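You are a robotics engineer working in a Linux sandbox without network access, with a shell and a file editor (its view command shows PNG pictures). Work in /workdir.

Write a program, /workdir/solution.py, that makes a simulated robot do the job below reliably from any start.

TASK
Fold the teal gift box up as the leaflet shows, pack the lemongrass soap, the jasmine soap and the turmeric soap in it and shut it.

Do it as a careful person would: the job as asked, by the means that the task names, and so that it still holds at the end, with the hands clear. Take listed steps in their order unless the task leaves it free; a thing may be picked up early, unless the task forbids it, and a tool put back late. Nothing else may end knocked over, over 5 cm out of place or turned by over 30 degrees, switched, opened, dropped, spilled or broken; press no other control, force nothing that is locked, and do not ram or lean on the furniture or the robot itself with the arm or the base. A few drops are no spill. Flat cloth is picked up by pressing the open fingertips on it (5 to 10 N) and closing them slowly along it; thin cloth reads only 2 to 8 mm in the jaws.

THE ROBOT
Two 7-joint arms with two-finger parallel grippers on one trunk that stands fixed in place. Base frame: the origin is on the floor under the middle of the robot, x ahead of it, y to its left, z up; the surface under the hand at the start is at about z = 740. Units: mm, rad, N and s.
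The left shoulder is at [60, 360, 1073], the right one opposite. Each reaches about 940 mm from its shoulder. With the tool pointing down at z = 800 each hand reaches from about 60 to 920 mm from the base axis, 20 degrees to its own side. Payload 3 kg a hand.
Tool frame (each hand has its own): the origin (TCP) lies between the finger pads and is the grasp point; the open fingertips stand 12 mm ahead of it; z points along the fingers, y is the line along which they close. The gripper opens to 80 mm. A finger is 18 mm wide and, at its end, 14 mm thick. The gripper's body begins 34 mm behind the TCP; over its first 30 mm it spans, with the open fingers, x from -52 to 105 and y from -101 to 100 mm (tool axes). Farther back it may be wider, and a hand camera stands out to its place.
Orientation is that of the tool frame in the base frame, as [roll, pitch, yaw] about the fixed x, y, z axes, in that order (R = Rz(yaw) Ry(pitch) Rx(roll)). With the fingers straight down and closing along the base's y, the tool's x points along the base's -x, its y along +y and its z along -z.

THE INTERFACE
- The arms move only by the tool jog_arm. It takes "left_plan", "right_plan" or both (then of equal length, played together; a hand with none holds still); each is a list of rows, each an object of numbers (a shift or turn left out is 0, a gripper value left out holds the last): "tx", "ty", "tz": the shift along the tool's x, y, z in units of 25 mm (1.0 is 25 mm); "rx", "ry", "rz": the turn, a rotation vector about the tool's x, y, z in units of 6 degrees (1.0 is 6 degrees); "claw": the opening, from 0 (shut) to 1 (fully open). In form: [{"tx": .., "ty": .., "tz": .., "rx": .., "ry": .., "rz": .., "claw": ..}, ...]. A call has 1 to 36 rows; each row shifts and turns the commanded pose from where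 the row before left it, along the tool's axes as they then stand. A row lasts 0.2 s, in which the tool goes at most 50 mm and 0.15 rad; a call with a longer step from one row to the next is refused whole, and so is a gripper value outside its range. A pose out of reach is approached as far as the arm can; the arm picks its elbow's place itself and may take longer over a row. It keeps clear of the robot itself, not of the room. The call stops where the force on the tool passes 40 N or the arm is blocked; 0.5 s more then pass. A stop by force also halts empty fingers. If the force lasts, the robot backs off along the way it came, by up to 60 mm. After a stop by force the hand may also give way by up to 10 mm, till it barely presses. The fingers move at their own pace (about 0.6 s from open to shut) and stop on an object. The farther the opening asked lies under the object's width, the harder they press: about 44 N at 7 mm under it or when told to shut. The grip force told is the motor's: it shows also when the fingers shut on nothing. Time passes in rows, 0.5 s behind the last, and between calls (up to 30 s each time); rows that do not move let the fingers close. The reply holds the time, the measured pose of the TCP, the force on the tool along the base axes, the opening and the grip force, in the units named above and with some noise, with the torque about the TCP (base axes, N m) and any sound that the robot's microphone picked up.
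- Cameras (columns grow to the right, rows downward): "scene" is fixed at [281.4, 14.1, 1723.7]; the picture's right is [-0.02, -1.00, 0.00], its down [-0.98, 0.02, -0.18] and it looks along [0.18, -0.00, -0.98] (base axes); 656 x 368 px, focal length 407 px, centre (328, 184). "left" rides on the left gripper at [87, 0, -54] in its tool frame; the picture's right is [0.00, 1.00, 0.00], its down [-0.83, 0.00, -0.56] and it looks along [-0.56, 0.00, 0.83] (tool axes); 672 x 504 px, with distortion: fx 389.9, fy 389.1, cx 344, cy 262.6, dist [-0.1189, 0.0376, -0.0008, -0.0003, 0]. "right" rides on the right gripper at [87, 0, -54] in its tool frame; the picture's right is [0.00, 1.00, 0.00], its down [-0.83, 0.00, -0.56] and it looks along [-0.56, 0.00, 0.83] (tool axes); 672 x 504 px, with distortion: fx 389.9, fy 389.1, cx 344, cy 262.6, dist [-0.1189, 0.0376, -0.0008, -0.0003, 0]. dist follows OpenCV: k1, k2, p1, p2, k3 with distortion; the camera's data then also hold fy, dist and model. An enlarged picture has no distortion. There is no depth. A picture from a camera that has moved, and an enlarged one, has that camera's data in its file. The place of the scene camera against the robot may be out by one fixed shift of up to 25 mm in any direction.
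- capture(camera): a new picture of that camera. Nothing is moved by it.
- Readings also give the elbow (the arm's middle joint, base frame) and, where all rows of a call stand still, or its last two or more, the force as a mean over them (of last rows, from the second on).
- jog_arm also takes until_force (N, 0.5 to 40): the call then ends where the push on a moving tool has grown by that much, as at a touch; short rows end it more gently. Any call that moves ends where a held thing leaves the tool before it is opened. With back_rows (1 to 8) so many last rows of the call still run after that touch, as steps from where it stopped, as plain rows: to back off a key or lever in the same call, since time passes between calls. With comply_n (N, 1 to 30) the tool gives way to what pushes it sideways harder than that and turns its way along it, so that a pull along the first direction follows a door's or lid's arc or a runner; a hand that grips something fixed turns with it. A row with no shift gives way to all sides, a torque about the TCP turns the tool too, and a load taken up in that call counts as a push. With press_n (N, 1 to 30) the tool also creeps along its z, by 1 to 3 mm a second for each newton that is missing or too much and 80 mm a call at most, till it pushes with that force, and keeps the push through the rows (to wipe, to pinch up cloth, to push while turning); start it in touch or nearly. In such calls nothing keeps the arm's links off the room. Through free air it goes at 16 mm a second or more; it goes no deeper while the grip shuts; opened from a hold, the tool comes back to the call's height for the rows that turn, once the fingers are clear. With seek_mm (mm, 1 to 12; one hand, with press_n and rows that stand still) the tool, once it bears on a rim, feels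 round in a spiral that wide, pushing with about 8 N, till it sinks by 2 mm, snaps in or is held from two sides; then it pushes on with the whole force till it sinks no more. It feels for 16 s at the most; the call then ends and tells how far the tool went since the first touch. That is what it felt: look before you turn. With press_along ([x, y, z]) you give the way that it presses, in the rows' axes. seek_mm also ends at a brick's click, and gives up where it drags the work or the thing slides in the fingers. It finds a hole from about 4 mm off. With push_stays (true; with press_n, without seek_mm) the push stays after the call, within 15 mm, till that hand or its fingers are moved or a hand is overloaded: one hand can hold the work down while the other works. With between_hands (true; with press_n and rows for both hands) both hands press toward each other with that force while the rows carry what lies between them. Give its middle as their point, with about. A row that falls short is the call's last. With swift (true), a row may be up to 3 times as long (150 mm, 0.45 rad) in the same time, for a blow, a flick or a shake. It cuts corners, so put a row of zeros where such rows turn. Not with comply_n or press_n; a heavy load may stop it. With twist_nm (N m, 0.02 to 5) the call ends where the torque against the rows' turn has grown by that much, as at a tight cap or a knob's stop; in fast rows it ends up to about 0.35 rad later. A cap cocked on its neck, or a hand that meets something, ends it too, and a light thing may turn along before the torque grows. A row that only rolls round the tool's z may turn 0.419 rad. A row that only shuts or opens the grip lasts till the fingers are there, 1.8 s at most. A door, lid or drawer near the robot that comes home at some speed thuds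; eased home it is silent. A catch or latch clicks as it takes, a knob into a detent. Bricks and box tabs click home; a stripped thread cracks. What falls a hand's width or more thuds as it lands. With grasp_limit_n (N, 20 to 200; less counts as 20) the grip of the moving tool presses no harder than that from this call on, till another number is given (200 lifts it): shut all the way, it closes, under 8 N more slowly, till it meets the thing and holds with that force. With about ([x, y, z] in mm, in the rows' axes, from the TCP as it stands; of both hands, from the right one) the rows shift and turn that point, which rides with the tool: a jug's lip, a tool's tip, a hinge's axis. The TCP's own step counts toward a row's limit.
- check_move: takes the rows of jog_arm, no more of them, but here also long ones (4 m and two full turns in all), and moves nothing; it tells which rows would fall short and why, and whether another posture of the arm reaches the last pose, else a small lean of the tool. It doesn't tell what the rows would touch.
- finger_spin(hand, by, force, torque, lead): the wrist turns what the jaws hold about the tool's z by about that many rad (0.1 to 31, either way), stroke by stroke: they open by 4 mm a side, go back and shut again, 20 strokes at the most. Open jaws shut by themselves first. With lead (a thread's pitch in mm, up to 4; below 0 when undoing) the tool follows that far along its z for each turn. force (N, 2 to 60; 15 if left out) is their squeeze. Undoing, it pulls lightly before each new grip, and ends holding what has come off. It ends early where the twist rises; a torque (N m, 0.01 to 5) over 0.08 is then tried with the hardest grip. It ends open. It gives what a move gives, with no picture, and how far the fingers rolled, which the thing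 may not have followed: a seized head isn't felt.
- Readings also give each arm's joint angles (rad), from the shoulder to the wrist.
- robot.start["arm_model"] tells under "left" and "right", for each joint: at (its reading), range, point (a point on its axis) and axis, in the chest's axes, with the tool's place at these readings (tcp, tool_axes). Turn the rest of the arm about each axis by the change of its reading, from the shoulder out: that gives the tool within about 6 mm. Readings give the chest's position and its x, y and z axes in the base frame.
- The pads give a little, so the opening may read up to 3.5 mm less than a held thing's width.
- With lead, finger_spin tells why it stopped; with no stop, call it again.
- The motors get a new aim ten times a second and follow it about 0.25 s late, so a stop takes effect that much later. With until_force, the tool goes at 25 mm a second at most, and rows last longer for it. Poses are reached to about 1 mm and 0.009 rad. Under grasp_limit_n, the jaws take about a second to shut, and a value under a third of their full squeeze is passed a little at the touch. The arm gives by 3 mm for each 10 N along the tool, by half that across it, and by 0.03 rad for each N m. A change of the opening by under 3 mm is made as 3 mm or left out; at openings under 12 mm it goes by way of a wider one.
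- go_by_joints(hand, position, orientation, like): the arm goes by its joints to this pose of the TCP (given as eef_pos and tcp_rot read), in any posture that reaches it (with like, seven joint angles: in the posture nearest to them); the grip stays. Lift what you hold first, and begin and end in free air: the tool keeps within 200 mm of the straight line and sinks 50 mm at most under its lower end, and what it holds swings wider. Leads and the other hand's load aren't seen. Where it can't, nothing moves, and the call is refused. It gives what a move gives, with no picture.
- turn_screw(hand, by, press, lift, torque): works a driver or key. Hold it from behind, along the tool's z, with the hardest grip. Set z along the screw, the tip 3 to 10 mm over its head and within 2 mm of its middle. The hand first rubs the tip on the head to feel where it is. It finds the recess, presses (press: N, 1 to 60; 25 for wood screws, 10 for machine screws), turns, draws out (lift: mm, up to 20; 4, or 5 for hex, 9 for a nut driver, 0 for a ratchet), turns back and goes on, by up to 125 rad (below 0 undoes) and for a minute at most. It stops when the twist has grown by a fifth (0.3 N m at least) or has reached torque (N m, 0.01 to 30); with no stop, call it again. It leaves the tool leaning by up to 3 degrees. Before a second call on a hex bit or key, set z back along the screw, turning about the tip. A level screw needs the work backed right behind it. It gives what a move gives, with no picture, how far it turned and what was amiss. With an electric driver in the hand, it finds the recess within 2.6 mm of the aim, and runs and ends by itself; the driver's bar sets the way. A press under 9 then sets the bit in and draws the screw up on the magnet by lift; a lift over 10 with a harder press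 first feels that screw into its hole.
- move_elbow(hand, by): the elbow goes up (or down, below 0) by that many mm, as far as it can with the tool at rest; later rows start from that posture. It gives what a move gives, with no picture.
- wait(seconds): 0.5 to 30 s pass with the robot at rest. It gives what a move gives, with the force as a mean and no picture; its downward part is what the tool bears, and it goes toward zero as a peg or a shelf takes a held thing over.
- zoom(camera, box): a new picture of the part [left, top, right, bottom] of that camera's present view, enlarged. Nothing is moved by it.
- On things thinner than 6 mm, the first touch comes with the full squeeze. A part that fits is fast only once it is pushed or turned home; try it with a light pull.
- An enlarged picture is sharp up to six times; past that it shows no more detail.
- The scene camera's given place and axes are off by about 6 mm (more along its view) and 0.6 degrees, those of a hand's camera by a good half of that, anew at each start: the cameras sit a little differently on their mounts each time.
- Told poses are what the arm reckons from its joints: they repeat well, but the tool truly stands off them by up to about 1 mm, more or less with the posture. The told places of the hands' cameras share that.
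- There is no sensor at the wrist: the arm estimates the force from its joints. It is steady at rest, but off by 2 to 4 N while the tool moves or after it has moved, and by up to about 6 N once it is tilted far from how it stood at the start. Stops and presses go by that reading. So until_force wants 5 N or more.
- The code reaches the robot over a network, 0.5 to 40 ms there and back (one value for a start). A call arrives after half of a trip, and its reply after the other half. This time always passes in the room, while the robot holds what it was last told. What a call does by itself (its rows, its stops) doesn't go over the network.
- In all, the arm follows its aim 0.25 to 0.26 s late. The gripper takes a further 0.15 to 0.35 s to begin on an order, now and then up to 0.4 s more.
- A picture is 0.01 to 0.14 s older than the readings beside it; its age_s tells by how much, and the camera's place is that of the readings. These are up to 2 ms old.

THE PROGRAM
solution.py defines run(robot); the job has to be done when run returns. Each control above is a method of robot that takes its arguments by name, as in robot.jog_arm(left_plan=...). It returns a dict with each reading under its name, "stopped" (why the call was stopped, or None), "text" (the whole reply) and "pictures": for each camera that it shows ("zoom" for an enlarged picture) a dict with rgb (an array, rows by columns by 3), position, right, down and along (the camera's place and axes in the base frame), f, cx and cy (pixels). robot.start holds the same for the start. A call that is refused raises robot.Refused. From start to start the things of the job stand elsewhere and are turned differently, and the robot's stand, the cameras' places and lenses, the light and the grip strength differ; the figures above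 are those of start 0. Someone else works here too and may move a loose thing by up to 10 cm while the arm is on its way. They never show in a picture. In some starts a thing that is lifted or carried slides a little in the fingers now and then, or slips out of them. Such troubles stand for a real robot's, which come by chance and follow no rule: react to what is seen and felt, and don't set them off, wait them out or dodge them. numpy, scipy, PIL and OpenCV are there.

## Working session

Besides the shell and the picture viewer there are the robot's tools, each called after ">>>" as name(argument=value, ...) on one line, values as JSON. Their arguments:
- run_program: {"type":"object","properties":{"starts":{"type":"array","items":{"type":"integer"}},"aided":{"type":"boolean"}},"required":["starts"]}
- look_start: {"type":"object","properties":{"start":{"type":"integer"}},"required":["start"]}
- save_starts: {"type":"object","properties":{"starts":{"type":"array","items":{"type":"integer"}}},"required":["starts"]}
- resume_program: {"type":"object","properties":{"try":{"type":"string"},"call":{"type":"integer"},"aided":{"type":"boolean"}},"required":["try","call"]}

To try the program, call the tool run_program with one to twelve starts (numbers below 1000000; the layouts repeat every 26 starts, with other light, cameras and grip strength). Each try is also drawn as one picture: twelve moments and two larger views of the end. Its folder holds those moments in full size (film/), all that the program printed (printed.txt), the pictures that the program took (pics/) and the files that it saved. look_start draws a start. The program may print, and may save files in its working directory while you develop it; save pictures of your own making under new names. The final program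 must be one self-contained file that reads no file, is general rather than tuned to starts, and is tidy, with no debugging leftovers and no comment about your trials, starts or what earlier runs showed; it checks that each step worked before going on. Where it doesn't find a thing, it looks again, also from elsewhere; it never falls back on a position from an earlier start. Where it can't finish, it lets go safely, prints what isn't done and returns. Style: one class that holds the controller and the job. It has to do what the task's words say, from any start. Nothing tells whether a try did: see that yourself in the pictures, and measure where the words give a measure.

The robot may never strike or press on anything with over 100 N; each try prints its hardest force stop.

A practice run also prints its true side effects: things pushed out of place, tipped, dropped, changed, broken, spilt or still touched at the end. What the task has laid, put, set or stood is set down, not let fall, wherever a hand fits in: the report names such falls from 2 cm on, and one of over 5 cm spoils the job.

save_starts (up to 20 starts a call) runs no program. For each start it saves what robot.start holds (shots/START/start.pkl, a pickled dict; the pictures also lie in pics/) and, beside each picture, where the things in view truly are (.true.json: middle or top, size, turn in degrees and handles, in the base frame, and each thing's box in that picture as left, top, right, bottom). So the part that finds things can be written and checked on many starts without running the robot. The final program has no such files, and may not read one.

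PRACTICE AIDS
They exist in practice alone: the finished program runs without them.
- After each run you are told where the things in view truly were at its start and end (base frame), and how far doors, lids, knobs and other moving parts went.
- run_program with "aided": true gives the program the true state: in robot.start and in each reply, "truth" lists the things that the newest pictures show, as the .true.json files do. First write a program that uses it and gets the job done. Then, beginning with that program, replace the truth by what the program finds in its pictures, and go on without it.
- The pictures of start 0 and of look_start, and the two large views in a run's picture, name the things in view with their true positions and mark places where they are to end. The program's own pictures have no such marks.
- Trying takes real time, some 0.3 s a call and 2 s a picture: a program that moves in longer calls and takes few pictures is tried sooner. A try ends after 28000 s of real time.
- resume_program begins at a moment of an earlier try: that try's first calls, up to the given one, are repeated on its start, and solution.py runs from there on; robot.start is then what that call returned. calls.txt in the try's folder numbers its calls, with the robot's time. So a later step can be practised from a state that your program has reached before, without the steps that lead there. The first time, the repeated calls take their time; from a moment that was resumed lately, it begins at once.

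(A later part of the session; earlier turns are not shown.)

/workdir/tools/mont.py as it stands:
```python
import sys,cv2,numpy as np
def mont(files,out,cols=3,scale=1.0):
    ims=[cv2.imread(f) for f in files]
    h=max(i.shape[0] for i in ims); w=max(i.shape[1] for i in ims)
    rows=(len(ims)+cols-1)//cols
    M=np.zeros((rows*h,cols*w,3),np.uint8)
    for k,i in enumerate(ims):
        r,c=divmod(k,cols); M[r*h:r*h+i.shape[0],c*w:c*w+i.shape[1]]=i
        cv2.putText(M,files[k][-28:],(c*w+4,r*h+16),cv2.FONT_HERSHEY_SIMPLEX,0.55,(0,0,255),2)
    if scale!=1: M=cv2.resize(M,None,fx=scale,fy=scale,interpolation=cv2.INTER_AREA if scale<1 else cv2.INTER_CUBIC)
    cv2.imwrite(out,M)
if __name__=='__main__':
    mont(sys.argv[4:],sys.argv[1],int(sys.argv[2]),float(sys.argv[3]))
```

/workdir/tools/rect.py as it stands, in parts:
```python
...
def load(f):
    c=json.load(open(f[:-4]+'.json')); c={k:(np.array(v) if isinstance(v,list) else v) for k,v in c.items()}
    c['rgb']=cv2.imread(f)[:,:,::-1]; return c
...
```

```bash
cd /workdir; cat tools/dev.py
```

```text
import numpy as np, os, sys, time, pickle
from scipy.spatial.transform import Rotation as Rot
import fk as FK
D=np.diag([-1.,1,-1])
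def RY(a): return Rot.from_euler('y',a,degrees=True).as_matrix()
def RZ(a): return Rot.from_euler('z',a,degrees=True).as_matrix()
def RX(a): return Rot.from_euler('x',a,degrees=True).as_matrix()
def sd(a): return np.sin(np.radians(a))
def cd(a): return np.cos(np.radians(a))
TIP=12.4
SHORT={'right side':'RS','left side':'LS','right front ear':'RFE','left front ear':'LFE','right back ear':'RBE','left back ear':'LBE','front wall':'FW','wall top':'WT','inner wall':'IW','back wall':'BW','lid':'LID','right lid wing':'RW','left lid wing':'LW','lid flap':'FL'}
class Dev:
    """poses are of the fingertip middle, in the box frame (u back, v left, z over table)"""
    strict=True; carrying=False
    def __init__(s,robot):
        s.robot=robot; s.r=robot.start; s.cmd={}; s.ang={}; s.box=None; s.soap={}
        s.sync('left'); s.sync('right'); s.note(s.r); s.fix()
    def note(s,r):
        s.seen=set()
        for t in r.get('truth',[]):
            n=t['name']
            if n=='teal gift box': s.box=t
            elif 'now' in t: s.ang[SHORT[n[14:]]]=t['now']; s.seen.add(SHORT[n[14:]])
            elif 'soap' in n: s.soap[n.split()[0]]=t
    def fix(s,o=None,yaw=None):
        s.o=np.array([*(o if o is not None else s.box['centre'][:2]),740.]); s.yaw=s.box['yaw']+90 if yaw is None else yaw; s.B=RZ(s.yaw)
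    def meas(s,h):
        R=Rot.from_euler('xyz',s.r[h+'_tcp_rot']).as_matrix(); return np.array(s.r[h+'_eef_pos'],float),R
    def sync(s,h): s.cmd[h]=s.meas(h)
    def tip(s,h,cmd=False):
        p,R=s.cmd[h] if cmd else s.meas(h); return s.B.T@(p+TIP*R[:,2]-s.o)
    def ori(s,h): return s.B.T@s.cmd[h][1]
    def W(s,p,R):
        R=s.B@R; return s.o+s.B@np.array(p,float)-TIP*R[:,2],R
    def plan(s,h,wps,step,ang=0.14):
        out=[]; p0,R0=s.cmd[h]
        for w in wps:
            if isinstance(w,dict):
                out.append((p0,R0,w.get('claw'))); continue
            p1,R1=s.W(w[0],w[1]); claw=w[2] if len(w)>2 else None
            rv=Rot.from_matrix(R0.T@R1).as_rotvec()
            n=int(max(1,np.ceil(np.linalg.norm(p1-p0)/(w[3] if len(w)>3 else step)-1e-6),np.ceil(np.linalg.norm(rv)/ang)))
            t0=p0+TIP*R0[:,2]; t1=p1+TIP*R1[:,2]
            for i in range(1,n+1):
                R=R0@Rot.from_rotvec(rv*i/n).as_matrix(); out.append((t0+(t1-t0)*i/n-TIP*R[:,2],R,claw))
            p0,R0=p1,R1
        return out
    def go(s,left=None,right=None,step=35,**kw):
        P={h:s.plan(h,w,step) for h,w in (('left',left),('right',right)) if w}
        n=max(len(p) for p in P.values())
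        for h in P: P[h]+=[(P[h][-1][0],P[h][-1][1],None)]*(n-len(P[h]))
        a=-36
        while a+36<n:
            a+=36
            args={}; before=dict(s.cmd)
            for h in P:
                rows=[]; p0,R0=s.cmd[h]
                for p,R,c in P[h][a:a+36]:
                    t=R0.T@(p-p0)/25; w=np.degrees(Rot.from_matrix(R0.T@R).as_rotvec())/6
                    d={k:float(x) for k,x in zip(('tx','ty','tz','rx','ry','rz'),[*t,*w]) if abs(x)>1e-7}
                    if c is not None: d['claw']=float(c)/80
                    rows.append(d); p0,R0=p,R
                args[h+'_plan']=rows; s.cmd[h]=(p0,R0)
            s.r=s.robot.jog_arm(**args,**kw); s.note(s.r)
            short=[l for l in s.r['text'].split('\n') if 'out of reach' in l]
            if short: print('   SHORT',short); s.show('short'); raise SystemExit('short')
            if s.r['stopped'] and 'held thing' in s.r['stopped'] and s.carrying:
                for h in P: s.sync(h)
                print('   SLIP',s.r['stopped']); return False
            if s.r['stopped'] and 'held thing' in s.r['stopped']:
                import re; k=int(re.search(r'row (\d+)',s.r['stopped']).group(1)); print('   (held thing left, row %d)'%k)
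                for h in P: s.sync(h)
                a=a+k-1-36; continue
            if s.r['stopped'] and s.strict: print('   STOP',s.r['stopped']); s.show('stop'); raise SystemExit('stop')
            if s.r['stopped'] or 'press_n' in kw or 'comply_n' in kw:
                if s.r['stopped']: print('   STOP',s.r['stopped'][11:90].replace('the force on the tool ',''))
                for h in P: s.cmd[h]=(s.meas(h)[0],s.cmd[h][1] if np.allclose(before[h][1],s.cmd[h][1],atol=1e-4) else s.meas(h)[1])
                if s.r['stopped']: return False
        ex=[l for l in s.r['text'].split('\n') if not l.startswith(('left','right','clock','chest','stops so'))]
        if ex: print('   TEXT',ex)
        return True
    def mv(s,h,wps,**kw): return s.go(**{h:wps},**kw)
    def show(s,tag='',parts=None,hands=('left','right')):
        f=lambda x:'['+' '.join('%.1f'%a for a in x)+']'
        o=f"{s.robot._n if hasattr(s.robot,'_n') else ''} {s.r['clock']:.0f}s {tag}: "
        for h in hands:
            o+=f"{h[0].upper()}{f(s.tip(h))} F{f(s.B.T@np.array(s.r[h+'_wrist_force']))} w{s.r[h+'_grip_width']:.0f} s{FK.swivel(h,s.r[h+'_joint angles']):.0f} "
        b=s.box; o+=f"box{f(s.B.T@(np.array(b['centre'])-s.o))} y{b['yaw']+90-s.yaw:.0f} t{b['tilt']} "
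        o+=' '.join(f"{k}={v:.0f}{'' if k in s.seen else '?'}" for k,v in s.ang.items() if (k in parts if parts else abs(v)>0.6))
        print(o.replace('=',''))
    def snap(s,cam='scene',at=(0,0,20),half=190):
        c=s.robot.start['pictures']['scene'] if 'scene' in s.robot.start.get('pictures',{}) else None
        if c is None: c=s.robot.capture(camera='scene')['pictures']['scene']; s.robot.start.setdefault('pictures',{})['scene']=c
        d=s.o+s.B@np.array(at,float)-c['position']; z=d@c['along']; x=c['f']*(d@c['right'])/z+c['cx']; y=c['f']*(d@c['down'])/z+c['cy']; k=half*c['f']/z
        return s.robot.zoom(camera='scene',box=[int(max(0,x-k)),int(max(0,y-k*.6)),int(min(656,x+k)),int(min(368,y+k*.6))])

# hand model: boxes (lo,hi) in a frame at the fingertip middle, x,y tool axes, h = -z
def hand_boxes(w):
    g=w/2
    B=[('body',(-19,-101,46),(19,101,112)),('flange',(-32,-32,98),(32,32,115)),('bump',(-53,-17,55),(-30,17,92)),
       ('cam',(74,-15,62),(106,15,94)),('stalk',(30,-5,80),(78,5,108)),('l7',(-40,-40,112),(40,40,260)),('l7b',(-25,-90,122),(25,0,170))]
    for sg in (1,-1):
        a,b=sorted((sg*g,sg*(g+13.5))); B.append(('tip',(-8.8,a,0),(8.8,b,18)))
        a,b=sorted((sg*(g+6),sg*(g+19))); B.append(('fin',(-10,a,19),(10,b,28)))
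        a,b=sorted((sg*(g+10),sg*(g+25))); B.append(('fin',(-11,a,28),(11,b,46)))
    return B
def box_pts(lo,hi,st=8):
    ax=[np.linspace(l,h,max(2,int(np.ceil((h-l)/st))+1)) for l,h in zip(lo,hi)]
    G=np.stack(np.meshgrid(*ax,indexing='ij'),-1).reshape(-1,3)
    k=((G==np.array(lo))|(G==np.array(hi))).sum(1)>=2
    return G[k]
_c={}
def hand_pts(w):
    w=round(w)
    if w not in _c:
        B=hand_boxes(w); P=[box_pts(l,h) for n,l,h in B]
        _c[w]=(np.vstack(P)*[1,1,-1],np.concatenate([[n]*len(p) for (n,_,_),p in zip(B,P)]),B)
    return _c[w]
def hand_gap(a,b):
    best=(1e9,'')
    for (p,R,w),(q,S,x) in ((a,b),(b,a)):
        P,N,_=hand_pts(w); L=((P@R.T+p-q)@S)*[1,1,-1]
        for n,lo,hi in hand_pts(x)[2]:
            e=np.maximum(np.array(lo)-L,L-np.array(hi)); dd=np.linalg.norm(np.maximum(e,0),axis=1)+np.minimum(e.max(1),0); i=dd.argmin()
            if dd[i]<best[0]: best=(dd[i],N[i]+'/'+n)
    return best
def floor_gap(a):
    p,R,w=a; P,N,_=hand_pts(w); z=(P@R.T+p)[:,2]; z=np.where(N=='tip',1e9,z); return z.min(),N[z.argmin()]
_go=Dev.go
def go(s,left=None,right=None,step=35,**kw):
    P={h:s.plan(h,w,step) if w else [(*s.cmd[h],None)] for h,w in (('left',left),('right',right))}
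    w={h:s.r[h+'_grip_width'] for h in P}; worst=(1e9,''); fl=(1e9,'')
    for i in range(max(map(len,P.values()))):
        S=[]
        for h in P:
            p,R,c=P[h][min(i,len(P[h])-1)]
            if c is not None: w[h]=c
            S.append((p+TIP*R[:,2]-[0,0,740],R,w[h])); fl=min(fl,floor_gap(S[-1]))
        if np.linalg.norm(S[0][0]-S[1][0])<330: worst=min(worst,hand_gap(*S))
    if worst[0]<8 or fl[0]<3: print('   CLEARANCE hands %.0f %s floor %.0f %s'%(*worst,*fl))
    if worst[0]<0 or fl[0]<-4: raise SystemExit('collision')
    return _go(s,left,right,step,**kw)
Dev.go=go
def ori(az,tilt=0,lean=None):
    """camera side towards azimuth az (deg from +u towards +v); the wrist leans by tilt towards azimuth lean (default az)"""
    lean=az if lean is None else lean
    return RZ(lean)@RY(tilt)@RZ(az-lean+180)@D

def P(p,R,step=35,claw=None): return (np.array(p,float),R,claw,step)
def tipdrop(R,w=0):
    return 8*abs(R[2,0])+(w/2+13.5)*abs(R[2,1])
def press(s,h,uv,R,force=22,z0=3,w=0):
    z=z0+tipdrop(R,w); u,v=uv
    for k in range(3):
        ok=s.mv(h,[P((u,v,z+6),R),P((u,v,z+2),R,2),P((u,v,z-.8),R,.6),P((u,v,z-force/3.2),R,2),{},{}])
        if ok: return
Dev.press=press
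def up(s,h,dz=10,step=10):
    s.mv(h,[P(s.tip(h)+[0,0,dz],s.ori(h),step)])
Dev.up=up
def wait(s,t): s.r=s.robot.wait(seconds=t); s.note(s.r)
Dev.wait=wait

PIV={'RS':(0,-96.5),'LS':(0,96.5),'FW':(-61.5,0),'BW':(61.5,0)}
FLAT={'WT':((-100.5,0),'FW'),'IW':((-107.5,0),'FW WT'),'LID':((100.5,0),'BW'),'FL':((213.5,0),'BW LID'),'RW':((157.3,-91.85),'BW LID'),'LW':((157.3,91.85),'BW LID'),
      'RFE':((-58.3,-116.8),'RS'),'LFE':((-58.3,116.8),'LS'),'RBE':((58.2,-116.8),'RS'),'LBE':((58.2,116.8),'LS')}
def true_pose(s,truth=None):
    A=[];B=[]
    for t in truth or s.r.get('truth',[]):
        if t['name']=='teal gift box': A.append((0,0)); B.append(t['centre'][:2])
        elif 'now' in t:
            k=SHORT[t['name'][14:]]
            if k in PIV: A.append(PIV[k]); B.append(t['pivot'][:2])
            elif all(abs(s.ang.get(x,90))<2 for x in FLAT[k][1].split()): A.append(FLAT[k][0]); B.append(t['pivot'][:2])
    if len(A)<3: return s.box['centre'][:2],s.box['yaw']+90
    A=np.array(A,float);B=np.array(B,float); a=A-A.mean(0); b=B-B.mean(0)
    y=np.degrees(np.arctan2((a[:,0]*b[:,1]-a[:,1]*b[:,0]).sum(),(a*b).sum()))
    return B.mean(0)-RZ(y)[:2,:2]@A.mean(0),y
Dev.true_pose=true_pose
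def refix(s): s.fix(*s.true_pose())
Dev.refix=refix
def land(s,h,uv,R,z0,depth,w=0,claw=None):
    """z0: height of the surface; returns the height at which the tip came to rest"""
    z=z0+tipdrop(R,w); u,v=uv
    for k in range(3):
        ok=s.mv(h,[P((u,v,z+7),R,claw=claw),P((u,v,z+3),R,2),P((u,v,z-1.2),R,.6)]+([P((u,v,z-depth),R,1.5)] if depth>1.2 else [])+[{},{}])
        if ok: return s.tip(h)[2]
Dev.land=land
def hold(s,h,uv,R,force=22,w=0,claw=None): return s.land(h,uv,R,3,force/3.1,w,claw)
Dev.hold=hold
def travel(s,h,p,R,z=70,claw=None,via=None):
    t=s.tip(h,True); R0=s.ori(h); z=max(z,p[2])
    W=[P((t[0],t[1],max(z,t[2])),R0,20)]
    if via is not None: W.append(P(((t[0]+p[0])/2,(t[1]+p[1])/2,z),via,claw=claw))
    W+=[P((p[0],p[1],z),R,claw=claw),P(p,R,25)]
    return s.mv(h,W)
Dev.travel=travel
def flat_fold(s,h,H,n,L,R,final,secs,grab=27,T=13.5):
    """H: point of the hinge (u,v); n: outward unit vector; L: width of the panel"""
    H=np.array(H,float); n=np.array(n,float)
    pt=lambda a,z,st=6: P((*(H+n*(a+T)),z),R,st)
    s.travel(h,pt(L+6,10)[0],R,claw=0)
    z0=s.land(h,H+n*(L+6+T),R,0,1.2)
    def arc(a,pre,below): return pt((L-pre)*cd(a)+1.5*sd(a),max(z0+.3,z0+1.5+(L-pre)*sd(a)-1.5*cd(a)-below))
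    s.mv(h,[pt(L+5,z0+.3),pt(L-3,z0+.3,2),{}]+[arc(a,3,-.3) for a in np.arange(4,41,4)]+[{}]); s.show('lift z0=%.1f'%z0,hands=(h,))
    s.mv(h,[pt(L+5,s.tip(h)[2]-4),pt(L+5,z0+1.5),{}]); s.show('off',hands=())
    def arc2(a):
        if a<=90: return pt(L*cd(a)+1.5*sd(a)-2.5*cd(a)**2,max(z0+1.5,1.5+L*sd(a)-1.5*cd(a)-(L-grab)))
        return pt(grab*cd(a)+1.5*sd(a),1.5+grab*sd(a)-1.5*cd(a))
    s.mv(h,[arc2(a) for a in np.arange(15,final,6)]+[arc2(final),{},{}])
    if secs: s.wait(secs)
    s.show('over %d'%final,hands=(h,))
    s.mv(h,[arc2(a) for a in np.arange(final,90,-12)]+[pt(16,grab+2,8),pt(20,60,15)]); s.show('rest',hands=())
Dev.flat_fold=flat_fold
def ear(s,h,su,sv,R,w,secs,a=36):
    """su: -1 front, +1 back; sv: side"""
    pt=lambda along,inner,z,st=8,claw=None: P((su*(58.2-along),sv*(96.5-inner),z),R,st,claw)
    W=30; z=16
    s.travel(h,pt(-33,-W/2-13.5-16,z)[0],R,claw=W)
    s.mv(h,[pt(-33,W/2-11,z),pt(a-8.8,W/2-11,z),{}]); s.show('ear in',hands=(h,))
    s.mv(h,[pt(a-8.8,w/2-1.5,z,2,w),{},{},{}])
    if secs: s.wait(secs)
    s.show('ear over',hands=(h,))
    s.mv(h,[pt(a-8.8,W/2-11,z,4,W),{},pt(a-8.8,W/2-11,60,10)]); s.show('ear rest',hands=())
Dev.ear=ear

def posture(s,h,p,R,sw=45,q7=None):
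    p,R=s.W(p,R); q,c=FK.ik(h,p,R,sw,np.array([-.4,.9,1,2.3,-1.3,.7,s.r[h+'_joint angles'][6] if q7 is None else q7])); print('   ik',q.round(2),round(c,2))
    s.r=s.robot.go_by_joints(hand=h,position=p.tolist(),orientation=Rot.from_matrix(R).as_euler('xyz').tolist(),like=q.tolist()); s.note(s.r); s.cmd[h]=(p,R)
Dev.posture=posture
def ear(s,h,su,sv,final,secs,r=33,z=6):
    def pose(th,st=8,back=0,zz=z):
        e=np.array([-cd(th),sd(th)]); n=np.array([-sd(th),-cd(th)])
        turn=np.clip((th-75)/(final-75),0,1)*(180-final)      # hand's long axis from the wall's direction
        y=np.array([cd(turn),sd(turn)]); x=np.array([-y[1],y[0]])
        a,b=r*e+n*(1.5+back+13.5*abs(n@y)+8.8*abs(n@x))
        lean=8*max(0,1-th/75)
        return P((su*(58.2-a),sv*(96.5-b),zz+1.2*(lean/8)),ori(sv*90+su*sv*turn,lean),st)
    w=pose(0,back=16); s.travel(h,w[0],w[1],claw=0)
    s.mv(h,[pose(a) for a in np.arange(0,61,10)]+[{}]); s.show('ear 60',hands=(h,))
    s.mv(h,[pose(a) for a in np.arange(70,final,10)]+[pose(final),{},{}])
    if secs: s.wait(secs)
    s.show('ear over',hands=(h,))
    s.mv(h,[pose(a) for a in np.arange(final-10,69,-12)]+[pose(70,back=4),pose(70,12,back=8,zz=60)]); s.show('ear rest',hands=())
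Dev.ear=ear
def ear(s,h,su,sv,final,secs,r=40,z=21):
    def pose(th,st=8,zz=z,claw=None):
        e=np.array([su*cd(th),-sv*sd(th)])
        return P((su*58.2+r*e[0],sv*96.5+r*e[1],zz),ori(np.degrees(np.arctan2(-e[1],-e[0]))),st,claw)
    w=pose(0); s.travel(h,w[0],w[1],claw=36,via=ori(sv*90))
    s.mv(h,[{'claw':0},{}]); s.show('ear grip',hands=(h,))
    s.mv(h,[pose(a) for a in np.arange(7.5,final,7.5)]+[pose(final),{},{}])
    if secs: s.wait(secs)
    s.show('ear over',hands=(h,))
    s.mv(h,[pose(a) for a in np.arange(final-7.5,87,-7.5)]+[pose(87),{'claw':30},pose(87,12,zz=60)]); s.show('ear rest',hands=())
Dev.ear=ear
def up(s,h,dz=10,step=10):
    s.mv(h,[P(s.tip(h)+[0,0,dz],s.ori(h),step)])
    if np.linalg.norm(s.cmd[h][0]-s.meas(h)[0])>1.5: s.cmd[h]=(s.meas(h)[0],s.cmd[h][1])
Dev.up=up
def dd(a): return np.array([-cd(a),sd(a)])
def front(s,h,V,R):
    pt=lambda u,z,st=6,w=0,claw=None: P((u-13.5-w/2,V,z),R,st,claw)
    s.travel(h,pt(-153,10)[0],R,claw=0)
    z0=s.land(h,pt(-153,0)[0][:2],R,0,1.2)
    def arc(a,r,below,w=0): return pt(-61.5-r*cd(a)-1.5*sd(a),max(z0+.3,z0+1.5+r*sd(a)-1.5*cd(a)-below),w=w)
    s.mv(h,[pt(-152,z0+.3),pt(-144,z0+.3,2),{}]+[arc(a,82.5-a/15,-.3) for a in [*np.arange(2,20,2),*np.arange(20,57,3)]]+[{}]); s.show('lift z0=%.1f'%z0,hands=(h,))
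    W=30
    s.mv(h,[arc(a,min(92,79+(56-a)*.7),6) for a in np.arange(52,9,-6)]+[pt(-154,z0+7,w=W,claw=W),{},{}]); s.show('off',hands=())
    s.mv(h,[arc(a,82.5-a/15,11,W) for a in np.arange(16,69,4)]+[{}]); s.show('68',hands=(h,))
    def on(f,c,r=23.5):
        p=np.array([-61.5,1.5])+39*dd(f)+7*dd(f+.58*c)+r*dd(f+c)+1.5*dd(f+c-90); return pt(p[0],p[1],w=W)
    s.mv(h,[on(*x) for x in ((62,25),(70,28),(77,33),(83,42),(86,55),(86,66),(86,76))]+[{}]); s.show('over',hands=(h,))
    return pt,on,W
Dev.front=front
def drag(s,h,du):
    R=ori(-90); s.travel(h,(-57.5,0,26),R,z=80,claw=34); s.mv(h,[{'claw':0},{}]); s.show('drag grip',hands=(h,))
    s.mv(h,[P((-57.5+du,0,26),R,12),{},{'claw':30},P((-57.5+du,0,80),R,20)]); s.show('dragged',hands=(h,)); s.refix()
Dev.drag=drag
def flat_fold(s,h,H,n,L,R,final,secs,grab=27,T=13.5,K=()):
    H=np.array(H,float); n=np.array(n,float)
    pt=lambda a,z,st=6: P((*(H+n*(a+T)),z),R,st)
    sh=lambda t:s.show(t,hands=(h,),parts=K)
    s.travel(h,pt(L+6,10)[0],R,claw=0)
    z0=s.land(h,H+n*(L+6+T),R,0,1.2)
    s.mv(h,[pt(L-3.5,z0-1.5,2),{}]); sh('touch z0=%.1f'%z0)
    e=(s.tip(h)[:2]-H)@n-T-L; H=H+n*e; off=s.tip(h,True)-s.tip(h); on=off[:2]@n; print('     edge',round(e,1),'off',off.round(1))
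    def arc(a): return pt(L*cd(a)+1.5*sd(a)+on*(1-a/120),z0+off[2]*(1-a/120)+L*sd(a)+1.5*(1-cd(a))-a/15)
    s.mv(h,[arc(a) for a in np.arange(4,41,4)]+[{}]); sh('lift')
    s.mv(h,[pt(L+5,s.tip(h)[2]-4),pt(L+5,z0+1.5),{}]); sh('off')
    def arc2(a):
        if a<=90: return pt(L*cd(a)+1.5*sd(a)-2.5*cd(a)**2,max(z0+1.5,1.5+L*sd(a)-1.5*cd(a)-(L-grab)))
        return pt(grab*cd(a)+1.5*sd(a),1.5+grab*sd(a)-1.5*cd(a))
    s.mv(h,[arc2(a) for a in np.arange(15,final,6)]+[arc2(final),{},{}])
    if secs: s.wait(secs)
    sh('over %d'%final)
    s.mv(h,[arc2(a) for a in np.arange(final,90,-12)]+[pt(16,grab+2,8),pt(20,60,15)]); sh('rest')
Dev.flat_fold=flat_fold
def e2(a): return np.array([cd(a),sd(a)])
def lidpt(b,l,s=113,out=1.5): return np.array([61.5,1.5])+39*e2(b)+s*e2(b+l)+out*e2(b+l-90)
CURVE=np.array([(0,0),(4,3),(13,10),(34,20),(46,30),(57,40),(66,50),(74,60),(81,70),(86,80),(90,90)],float)
def bl(phi): return np.interp(phi,CURVE.sum(1),CURVE[:,0]),np.interp(phi,CURVE.sum(1),CURVE[:,1])
def pack(s,h,name,v,U=3.3,z=14):
    t=s.soap[name]; c=s.B.T@(np.array(t['centre'])-s.o); az0=90 if h=='left' else -90
    az=az0+(t['yaw']-s.yaw-az0+90)%180-90; R=ori(az); print('   az',az)
    s.travel(h,(c[0],c[1],45),R,z=90,claw=80); s.mv(h,[P((c[0],c[1],z),R,8),{'claw':0},{}],grasp_limit_n=20); s.show('grip',hands=(h,),parts=()) 
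    print('   ',s.r[h+'_grip_width'],s.r[h+'_grasp_force'])
    R1=ori(az0); s.mv(h,[P((c[0],c[1],z+30),R,12),P((U,np.sign(az0)*190,z+48),R1,25),P((U,v,z+48),R1,25),P((U,v,z+8),R1,8),P((U,v,z+2.5),R1,1),{}]); s.show('down',hands=(h,),parts=('BW',))
    s.mv(h,[{'claw':73},{},P((U,v,z+30),R1,6),P((U,v,90),R1,20)]); s.show('left',hands=(h,),parts=('BW',)); print('    soap',(s.B.T@(np.array(s.soap[name]['centre'])-s.o)).round(1),s.soap[name]['yaw']-s.yaw)
    s.travel(h,(0,np.sign(az0)*230,100),R1)
Dev.pack=pack

def pack(s,h,name,v,U=3.3,z=13):
  for k in range(4):
    t=s.soap[name]; c=s.B.T@(np.array(t['centre'])-s.o); az0=90 if h=='left' else -90
    az=az0+(t['yaw']-s.yaw-az0+90)%180-90; R=ori(az)
    s.travel(h,(c[0],c[1],45),R,z=90,claw=80); s.mv(h,[P((c[0],c[1],z),R,8),{'claw':0},{}],grasp_limit_n=30)
    R1=ori(az0); s.carrying=True; ok=s.mv(h,[P((c[0],c[1],z+20),R,12),P((U,np.sign(az0)*190,z+48),R1,25),P((U,v,z+48),R1,25),P((U,v,z+8),R1,8),P((U,v,z+2.5),R1,1),{}]); s.carrying=False
    if not ok: s.show('slip',hands=(h,),parts=()); s.up(h,30); s.wait(1); print(s.soap[name]); continue
    print('   w',s.r[h+'_grip_width'],s.r[h+'_grasp_force'],s.r[h+'_wrist_force'])
    s.mv(h,[{'claw':73},{},P((U,v,z+30),R1,6),P((U,v,90),R1,20)]); print('    soap',(s.B.T@(np.array(s.soap[name]['centre'])-s.o)).round(1),s.soap[name]['yaw']-s.yaw)
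    s.travel(h,(0,np.sign(az0)*230,100),R1); return
Dev.pack=pack
def backwall(d):
    h='right'; K=('BW','LID','RW')
    def on(phi,st=8,claw=None,s=88.5,n=13):
        p=np.array([61.5,1.5])+s*e2(phi)+n*e2(phi+90); return P((p[0],-91.5,p[1]),ori(0,25-phi),st,claw)
    d.travel(h,on(0,n=70)[0],ori(0),z=110,claw=30); d.posture(h,on(0,n=70)[0],ori(0),60); d.refix()
    H=ori(90,8); d.travel('left',(-72,55,20),H,z=80,claw=80); d.hold('left',(-72,55),H,22)
    d.mv(h,[on(0,n=50),on(0),{'claw':0},{}])
    d.mv(h,[on(p) for p in np.linspace(5,92,18)]+[{}]); d.wait(20); d.show('held',hands=(h,),parts=K)
    d.mv(h,[on(p) for p in np.arange(85,54,-5)]+[{'claw':24},{},on(55,n=45)]); d.show('rest',hands=(h,),parts=K)
    d.travel(h,(0,-220,150),ori(-90)); d.up('left',10,3); d.travel('left',(0,200,100),ori(90),z=100); d.refix()
Dev.backwall=backwall
def shut(d,holder=True):
    h='right'; K=('BW','LID','FL','RW','LW','WT'); sh=lambda t:d.show(t,hands=(h,),parts=K)
    R=ori(-90); V=-10
    pt=lambda u,z,st=8,w=80,claw=None:P((u-w/2,V,z),R,st,claw)   # rear finger's inner face at u
    def on(phi):
        b=np.interp(phi,(48,80,100),(48,77,90)); l=phi-b
        if phi<=90: c=lidpt(b,l); return pt(c[0]+1.5*cd(phi),c[1]-18)
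        return pt(*lidpt(b,l,np.interp(phi,(90,120,160),(95,85,58))))
    d.travel(h,(100,-200,160),R,claw=80); d.posture(h,(100,-200,160),R,55)
    if holder:
        H=ori(90,28); d.travel('left',(-60,99,70),H,z=100,claw=0); d.land('left',(-60,99),H,39,4); d.show('hold',hands=('left',),parts=K)
    w=on(40); d.travel(h,w[0],R,z=160,claw=80)
    for a,b in ((46,70),(75,100),(104,120),(124,140),(144,160)):
        d.mv(h,[on(p) for p in np.linspace(a,b,4)]); sh('phi %d'%b)
    return pt,sh
Dev.shut=shut
def shut(d,holder=True):
    h='right'; K=('BW','LID','FL','RW','LW','WT'); sh=lambda t:d.show(t,hands=(h,),parts=K)
    R=ori(-90); V=-10
    pt=lambda u,z,st=8,w=80,claw=None:P((u-w/2,V,z),R,st,claw)   # rear finger's inner face at u
    def on(phi):
        b=np.interp(phi,(48,80,100),(48,77,90)); l=phi-b
        if phi<=90: c=lidpt(b,l); return pt(c[0]+1.5*cd(phi),c[1]-18)
        return pt(*lidpt(b,l,np.interp(phi,(90,120,160),(95,90,58))))
    d.travel(h,(100,-200,160),R,claw=80); d.posture(h,(100,-200,160),R,55)
    H=ori(180,30); d.travel('left',(-120,120,100),ori(120),claw=70); d.travel('left',(-85,10,20),H,z=80); d.mv('left',[P((-71,10,14),H,3)])
    w=on(40); d.travel(h,w[0],R,z=160,claw=80)
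    for a,b in ((46,70),(75,100),(104,120)):
        d.mv(h,[on(p) for p in np.linspace(a,b,4)]); sh('phi %d'%b)
    d.mv('left',[P((-100,10,30),H),P((-130,200,40),H),P((-50,250,100),ori(90))])
    for a,b in ((124,140),(144,160)):
        d.mv(h,[on(p) for p in np.linspace(a,b,4)]); sh('phi %d'%b)
    return pt,sh
Dev.shut=shut
def shut(d,holder=True):
    h='right'; K=('BW','LID','FL','RW','LW','WT'); sh=lambda t:d.show(t,hands=(h,),parts=K)
    R=ori(-90); V=-20
    pt=lambda u,z,st=8,w=80,claw=None:P((u-w/2,V,z),R,st,claw)   # rear finger's inner face at u
    def on(phi):
        b=np.interp(phi,(48,80,100),(48,77,90)); l=phi-b
        if phi<=90: c=lidpt(b,l); return pt(c[0]+1.5*cd(phi),c[1]-10)
        return pt(*lidpt(b,l,np.interp(phi,(90,120,160),(103,92,58))))
    d.travel(h,(100,-200,160),R,claw=80); d.posture(h,(100,-200,160),R,55)
    H=ori(180,30); d.travel('left',(-120,120,100),ori(120),claw=80); d.travel('left',(-85,48,20),H,z=80); d.mv('left',[P((-71,48,12),H,3)])
    w=on(40); d.travel(h,w[0],R,z=170,claw=80)
    for a,b in ((46,70),(75,100),(104,118)):
        d.mv(h,[on(p) for p in np.linspace(a,b,4)]); sh('phi %d'%b)
    d.mv('left',[P((-100,48,20),H),P((-130,200,40),H),P((-50,250,100),ori(90))])
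    for a,b in ((122,140),(144,160)):
        d.mv(h,[on(p) for p in np.linspace(a,b,4)]); sh('phi %d'%b)
    return pt,sh
Dev.shut=shut
def shut(d,f0=54):
    h='right'; K=('BW','LID','FL','RW','LW','WT'); sh=lambda t:d.show(t,parts=K)
    R=ori(-90); V=-20; pt=lambda u,z,st=8:P((u+13.5,V,z),R,st)
    def on(phi):
        b=np.interp(phi,(48,80,100),(48,77,90)); l=phi-b
        if phi<=90: c=lidpt(b,l); return pt(c[0]+1.5*cd(phi),c[1]-16)
        return pt(*lidpt(b,l,97))
    d.travel(h,(100,-200,160),R,claw=0); d.posture(h,(100,-200,160),R,55)
    H=ori(180,30); d.travel('left',(-120,120,100),ori(120),claw=60); d.travel('left',(-85,20,20),H,z=80); d.mv('left',[P((-71,20,12),H,3)])
    w=on(40); d.travel(h,w[0],R,z=170,claw=0)
    d.mv(h,[on(p) for p in np.arange(46,131,6)]); sh('phi 130')
    d.mv('left',[P((-100,20,20),H),P((-130,150,40),H)])
    d.mv(h,[on(p) for p in np.arange(135,156,5)]+[{}]); sh('phi 155')
    # let go, turn the hand, press again further back
    R2=ori(0,20); q=lambda l,s=65,st=4:P((lidpt(90,l,s)[0]+8,V,lidpt(90,l,s)[1]-2),R2,st)
    d.wait(3); d.mv(h,[on(p) for p in np.arange(150,119,-10)]+[P((60,V,160),R),P((60,V,160),R2)]); sh('free'); d.refix()
    d.mv(h,[q(l,s) for l,s in ((15,100),(30,90),(40,80),(50,70),(60,65),(66,65))]+[{}]); sh('66'); d.refix()
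    T=ori(180,30); Hh=lidpt(90,66,113,0)
    def tk(f,r=20,st=3):
        c=Hh+r*e2(156+f)+1.5*e2(66+f); return P((c[0]-7.6,0,c[1]+4.4),T,st)
    d.travel('left',tk(30)[0]+[-20,0,0],T,z=100,claw=0); sh('near')
    for a,b in ((40,75),(80,112)):
        d.mv('left',[tk(f) for f in np.linspace(a,b,5)]+[{}]); sh('tuck %d'%b)
    for l in (70,74,78,81):
        Hh=lidpt(90,l,113,0); z=max(Hh[1]-16,46); d.go(left=[P((-50.5-7.6,0,z+4.4),T,3),{}],right=[q(l),{}]); sh('l %d'%l)
    d.mv('left',[P((-100,0,70),T,10),P((-130,150,110),ori(110))]); sh('gone')
    for l in (84,87,90,92):
        d.mv(h,[q(l,st=1),{}]); sh('l %d'%l)
    d.wait(6); sh('w')
    d.mv(h,[q(80,st=2),{}]); sh('up'); d.up(h,40); sh('up'); d.travel(h,(0,-200,160),R,z=160); d.wait(20); sh('end'); d.snap(half=120)
Dev.shut=shut
def shut(d,f0=54):
    h='right'; K=('BW','LID','FL','RW','LW','WT'); sh=lambda t:d.show(t,parts=K)
    R=ori(0,15); V=-25; pt=lambda u,z,st=8:P((u+8.5,V,z-2.3),R,st)
    def on(phi,st=8):
        b=np.interp(phi,(48,80,100),(48,77,90)); l=phi-b; s=np.interp(phi,(60,100,150),(97,85,70))
        if phi<=75: c=lidpt(b,l); return pt(c[0]+1.5*cd(phi)-4.3,c[1]-16,st)
        return pt(*lidpt(b,l,s),st)
    d.travel(h,(100,-200,170),ori(-45),claw=0); d.posture(h,(120,-150,170),R,55)
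    H=ori(180,30); d.travel('left',(-120,120,100),ori(120),claw=70); d.travel('left',(-85,0,20),H,z=80); d.mv('left',[P((-71,0,12),H,3)])
    w=on(40); d.travel(h,w[0],R,z=170,claw=0)
    d.mv(h,[on(p) for p in np.arange(46,101,6)]); sh('phi 100')
    d.mv(h,[on(p) for p in np.arange(105,146,5)]); sh('phi 145')
    d.mv('left',[P((-100,0,20),H,claw=0),P((-110,20,70),H)])
    d.mv(h,[on(150),on(156),{}]); sh('phi 156'); d.refix()
    T=ori(180,30); Hh=lidpt(90,66,113,0)
    def tk(f,r=20,st=3):
        c=Hh+r*e2(156+f)+1.5*e2(66+f); return P((c[0]-7.6,20,c[1]-4.4),T,st)
    d.mv('left',[P(tk(35)[0]+[-40,0,0],T),tk(35,st=10)]); sh('near')
    for a,b in ((45,75),(80,112)):
        d.mv('left',[tk(f) for f in np.linspace(a,b,5)]+[{}]); sh('tuck %d'%b)
    for l in (70,74,78,81):
        Hh=lidpt(90,l,113,0); z=max(Hh[1]-20,51); d.go(left=[P((-49-7.6,20,z-4.4),T,3),{}],right=[on(90+l,3),{}]); sh('l %d'%l)
    d.mv('left',[P((-100,20,70),T,10),P((-130,150,110),ori(110))]); sh('gone')
    for l in (84,87,90,92):
        d.mv(h,[on(90+l,1),{}]); sh('l %d'%l)
    d.wait(6); sh('w')
    d.mv(h,[on(170,2),{}]); sh('up'); d.up(h,40); sh('up'); d.travel(h,(0,-200,160),R,z=160); d.wait(20); sh('end'); d.snap(half=120)
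Dev.shut=shut
def shut(d,f0=54):
    h='right'; K=('BW','LID','FL','RW','LW','WT'); sh=lambda t:d.show(t,parts=K)
    V=-25; RR=lambda rho:ori(-90,rho,0)
    def pt(c,rho,off,st=8):
        p=np.array(c)+off*np.array([cd(rho),-sd(rho)]); return P((p[0],V,p[1]),RR(rho),st)
    def on(phi,st=8):
        b=np.interp(phi,(48,80,100),(48,77,90)); l=phi-b; s=np.interp(phi,(60,100,140),(97,90,85)); rho=np.interp(phi,(70,130),(10,35))
        if phi<=75: c=lidpt(b,l); return pt((c[0]+1.5*cd(phi)-16*sd(rho),c[1]-16*cd(rho)),rho,53.5,st)
        return pt(lidpt(b,l,s),rho,53.5,st)
    A=np.array([63.,25])
    def rock(l,st=3):
        rs=np.linspace(0,50,501); f=[((A+80*np.array([-cd(r),sd(r)])-lidpt(90,l,0))@e2(l)) for r in rs]
        return pt(A,np.interp(0,f,rs),-40,st)
    print([np.round(rock(l)[0],1) for l in (60,66,78,90)],on(140)[0],on(145)[0])
    d.travel(h,(100,-200,170),ori(-90),claw=80); d.posture(h,(120,-150,170),RR(10),55)
    H=ori(180,30); d.travel('left',(-120,120,100),ori(120),claw=70); d.travel('left',(-85,0,20),H,z=80); d.mv('left',[P((-71,0,12),H,3)])
    w=on(40); d.travel(h,w[0],w[1],z=170)
    d.mv(h,[on(p) for p in np.arange(46,101,6)]); sh('phi 100')
    d.mv(h,[on(p) for p in np.arange(105,146,5)]); sh('phi 145')
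    d.mv('left',[P((-110,0,20),H,claw=0),P((-120,25,70),H)])
    d.mv(h,[rock(62,4),rock(66),{}]); sh('rock 66')
    T=ori(180,30); Hh=lidpt(90,66,113,0)
    def tk(f,l=66,r=22,st=3):
        c=lidpt(90,l,113,0)+r*e2(90+l+f)+1.5*e2(l+f); return P((c[0]-7.6,25,max(c[1],51.5)-4.4),T,st)
    d.mv('left',[P(tk(35)[0]+[-30,0,0],T),tk(35,st=10)])
    def both(a,b):
        W=[]
        for hh,w in (('left',a),('right',b)):
            off=(d.tip(hh,True)-d.tip(hh))*[1,0,1]; W.append([P(w[0]+off,w[1],w[3]),{}])
        d.go(left=W[0],right=W[1])
    for f in (55,70,85,100,112,114):
        both(tk(f),rock(66)); sh('tuck %d'%f)
    for l,f,r in ((69,112,23),(72,109,23),(74,107,21),(76,105,17),(78,103,14)):
        both(tk(f,l,r),rock(l)); sh('l %d'%l)
    d.mv('left',[P((-100,25,70),T,10),P((-130,150,110),ori(110))]); sh('gone')
    for l in (84,87,90,92):
        d.mv(h,[rock(l,1),{}]); sh('l %d'%l)
    d.wait(6); sh('w')
    d.mv(h,[rock(80,2),{}]); sh('up'); d.mv(h,[P(d.tip(h)+[15,0,40],d.ori(h),6)]); sh('up'); d.travel(h,(0,-200,160),ori(-90),z=160); d.wait(20); sh('end'); d.snap(half=120)
Dev.shut=shut
```

```bash
cd /workdir; sed -n 292,328p src/job.py; python3 tools/mont.py v/s.png 2 1 runs/057_start0/pics/005_left.png runs/057_start0/pics/006_right.png runs/057_start22/pics/005_left.png runs/057_start22/pics/006_right.png
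```

```text
        seen = (points - eye) @ axes
        x, y = np.clip(np.moveaxis(seen[..., :2] / np.maximum(seen[..., 2:], 1), -1, 0), -3, 3)
        k1, k2, p1, p2, k3 = view.get("dist", (0,) * 5)
        r2 = x * x + y * y
        bulge = 1 + r2 * (k1 + r2 * (k2 + r2 * k3))
        x, y = x * bulge + 2 * p1 * x * y + p2 * (r2 + 2 * x * x), y * bulge + 2 * p2 * x * y + p1 * (r2 + 2 * y * y)
        pixels = np.stack([view["f"] * x + view["cx"], view.get("fy", view["f"]) * y + view["cy"]], -1)
        return (pixels - 0.5).astype(np.float32)

    def kinds_at(self, view, points):
        return cv2.remap(view["kind"], self.project(view, points), None, cv2.INTER_NEAREST, borderValue=HIDDEN)

    def chart(self, views, height):
        """The kinds of pixel on a level plane, each from the nearest view that shows it, and the plane's grid."""
        grid = np.stack(np.meshgrid(np.arange(120, 1040, 4.0), np.arange(-620, 621, 4.0), height, indexing="ij"), -1)[:, :, 0]
        kinds = np.array([self.kinds_at(view, grid) for view in views])
        away = np.array([np.linalg.norm(grid - self.camera(view)[0], axis=-1) for view in views])
        return np.take_along_axis(kinds, (away + 1e4 * (kinds == HIDDEN)).argmin(0)[None], 0)[0], grid

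    def overlap(self, views, worths, shapes):
        """The worth of all pixels that some convex shapes cover, and their number."""
        total = area = 0.0
        for view, worth in zip(views, worths):
            canvas = np.zeros(worth.shape, np.uint8)
            for corners in shapes:
                hull = cv2.convexHull(np.round(16 * self.project(view, corners)).astype(np.int32))
                cv2.fillConvexPoly(canvas, hull, 1, shift=4)
            covered = cv2.countNonZero(canvas)
            total += cv2.mean(worth, canvas)[0] * covered
            area += covered
        return total, area

    def match(self, views, worth, shapes_at, seeds, stride):
        """The place near one of the seeds at which a shape's outline best covers its colours, and how well."""
        worths = [cv2.GaussianBlur(np.float32(worth)[view["kind"]], (0, 0), 1.5) for view in views]

        def cost(place):[ WARN:0@0.040] global loadsave.cpp:275 findDecoder imread_('runs/057_start22/pics/005_left.png'): can't open/read file: check file path/integrity
[ WARN:0@0.041] global loadsave.cpp:275 findDecoder imread_('runs/057_start22/pics/006_right.png'): can't open/read file: check file path/integrity
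Traceback (most recent call last):
  File "/workdir/tools/mont.py", line 13, in <module>
    mont(sys.argv[4:],sys.argv[1],int(sys.argv[2]),float(sys.argv[3]))
    ~~~~^^^^^^^^^^^^^^^^^^^^^^^^^^^^^^^^^^^^^^^^^^^^^^^^^^^^^^^^^^^^^^
  File "/workdir/tools/mont.py", line 4, in mont
    h=max(i.shape[0] for i in ims); w=max(i.shape[1] for i in ims)
  File "/workdir/tools/mont.py", line 4, in <genexpr>
    h=max(i.shape[0] for i in ims); w=max(i.shape[1] for i in ims)
          ^^^^^^^
AttributeError: 'NoneType' object has no attribute 'shape'
```

View /workdir/v/s.png

```text
The path /workdir/v/s.png does not exist. Please provide a valid path.
```

```bash
cd /workdir; ls runs/057_start22/pics | grep png; python3 tools/mont.py v/s.png 2 1 runs/057_start0/pics/005_left.png runs/057_start0/pics/006_right.png runs/057_start22/pics/00[1-9]_left.png runs/057_start22/pics/00[1-9]_right.png
```

```text
000_left.png
000_right.png
000_scene.png
007_left.png
008_right.png
```

View /workdir/v/s.png

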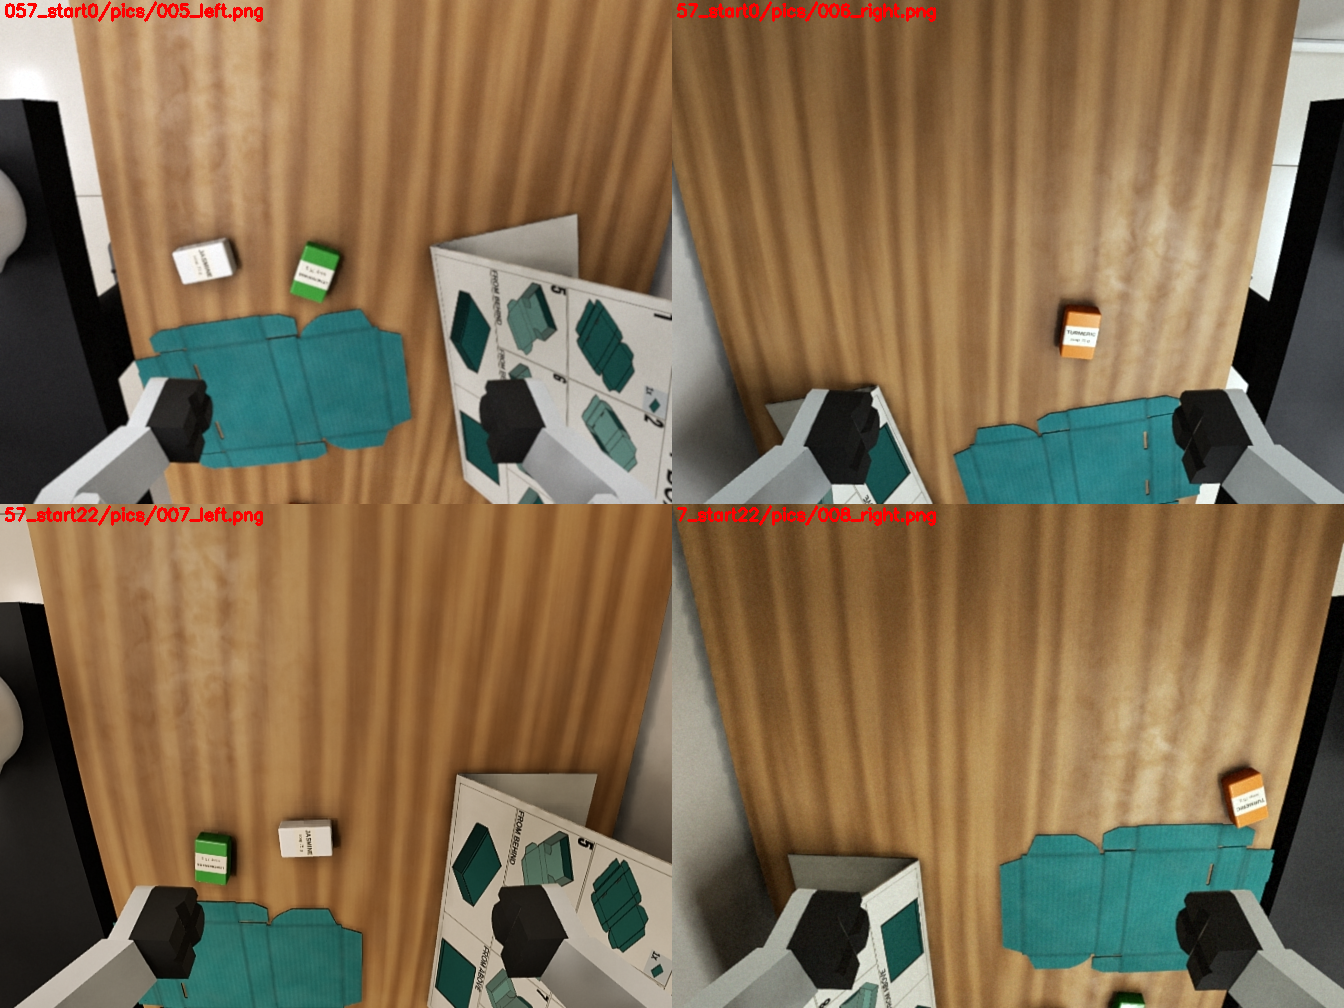

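```bash
cd /workdir; cat > tools/lay.py <<'E'
import json,glob,numpy as np
P=json.load(open('/workdir/tools/poses.json'))
def truth(k):
    T={}
    for f in glob.glob(f'/workdir/shots/{k%26}/pics/*.true.json'):
        d=json.load(open(f))
        for t in (d if isinstance(d,list) else d.get('things',d.get('truth'))): T[t['name']]=t
    return T
if __name__=='__main__':
    for k in range(26):
        T=truth(k); p=P[str(k)] if isinstance(P,dict) else P[k]
        print(k,np.round(p).astype(int).tolist(),[(n[:3],*np.round(t['centre'][:2]).astype(int).tolist(),round(t['yaw'])) for n,t in sorted(T.items()) if 'soap' in n or 'leaf' in n])
E
python3 tools/lay.py
```

```text
0 [400, 65, 10] [('jas', 374, 290, -78), ('lem', 513, 276, 161), ('tur', 471, -196, 174)]
1 [489, -67, 12] [('jas', 631, 248, 22), ('lem', 382, 108, -171), ('tur', 620, -338, 160)]
2 [455, -158, -3] [('jas', 608, 71, -171), ('lem', 378, 214, -130), ('tur', 564, -378, 135)]
3 [385, -37, -16] [('jas', 547, 276, 37), ('lea', 799, 70, -90), ('lem', 389, 320, -123), ('tur', 344, -287, 143)]
4 [491, -46, 49] [('jas', 633, 313, -93), ('lea', 894, -121, -89), ('lem', 496, 284, -172), ('tur', 558, -288, 55)]
5 [438, -41, -167] [('jas', 514, 263, -29), ('lea', 777, 6, -99), ('lem', 280, 259, -59), ('tur', 488, -206, 71)]
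6 [446, 114, -47] [('jas', 401, 323, 118), ('lem', 296, 347, -95), ('tur', 407, -227, 160)]
7 [489, -127, 124] [('lem', 544, 174, -31), ('tur', 449, -439, -73)]
8 [553, -82, -147] [('jas', 368, 118, 83), ('lem', 549, 249, 154), ('tur', 680, -288, 15)]
9 [592, 47, 24] [('jas', 662, 285, -22), ('lem', 552, 245, 109), ('tur', 599, -249, 34)]
10 [419, -248, 100] [('jas', 622, 115, 132), ('tur', 404, -482, 111)]
11 [360, -174, -13] [('jas', 415, 214, 18), ('lem', 522, 87, -58), ('tur', 339, -400, -8)]
12 [514, -57, 14] [('jas', 645, 323, -120), ('lem', 485, 247, -11), ('tur', 412, -336, -154)]
13 [440, 145, 14] [('jas', 362, 428, 30), ('lea', 802, 16, -92), ('lem', 572, 351, -97), ('tur', 551, -146, -90)]
14 [411, 28, 9] [('jas', 425, 207, -81), ('lea', 765, 110, -77), ('lem', 305, 237, -168), ('tur', 452, -254, -45)]
15 [379, 36, 37] [('jas', 568, 270, 80), ('lea', 759, 90, -87), ('lem', 419, 272, 20), ('tur', 445, -225, 85)]
16 [435, -24, 31] [('jas', 671, 235, -135), ('lea', 891, -106, -91), ('lem', 508, 238, -82), ('tur', 566, -230, -28)]
17 [421, -2, 12] [('jas', 617, 192, -131), ('lem', 464, 238, -31), ('tur', 590, -236, 65)]
18 [414, -62, -20] [('jas', 471, 240, -139), ('lea', 814, -15, -91), ('lem', 593, 157, 75), ('tur', 476, -271, 177)]
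19 [417, -84, -24] [('jas', 579, 105, -97), ('lea', 804, -170, -92), ('lem', 365, 200, 61), ('tur', 347, -315, -15)]
20 [411, -29, -20] [('jas', 507, 219, -115), ('lea', 835, -151, -91), ('lem', 629, 75, 4), ('tur', 613, -371, -60)]
21 [518, -179, -16] [('jas', 465, 70, -96), ('lem', 706, 102, -33), ('tur', 452, -456, -145)]
22 [331, -62, 1] [('jas', 498, 189, -88), ('lea', 786, 66, -90), ('lem', 368, 156, 172), ('tur', 258, -241, 23)]
23 [390, -9, -9] [('jas', 497, 265, 127), ('lea', 737, -106, -100), ('lem', 386, 365, -115), ('tur', 468, -222, -10)]
24 [502, -13, 177] [('jas', 378, 224, -88), ('lea', 872, -81, -89), ('lem', 520, 193, -78), ('tur', 679, -290, 27)]
25 [573, -23, -9] [('jas', 658, 277, 98), ('lem', 693, 177, 128), ('tur', 687, -366, 80)]
```

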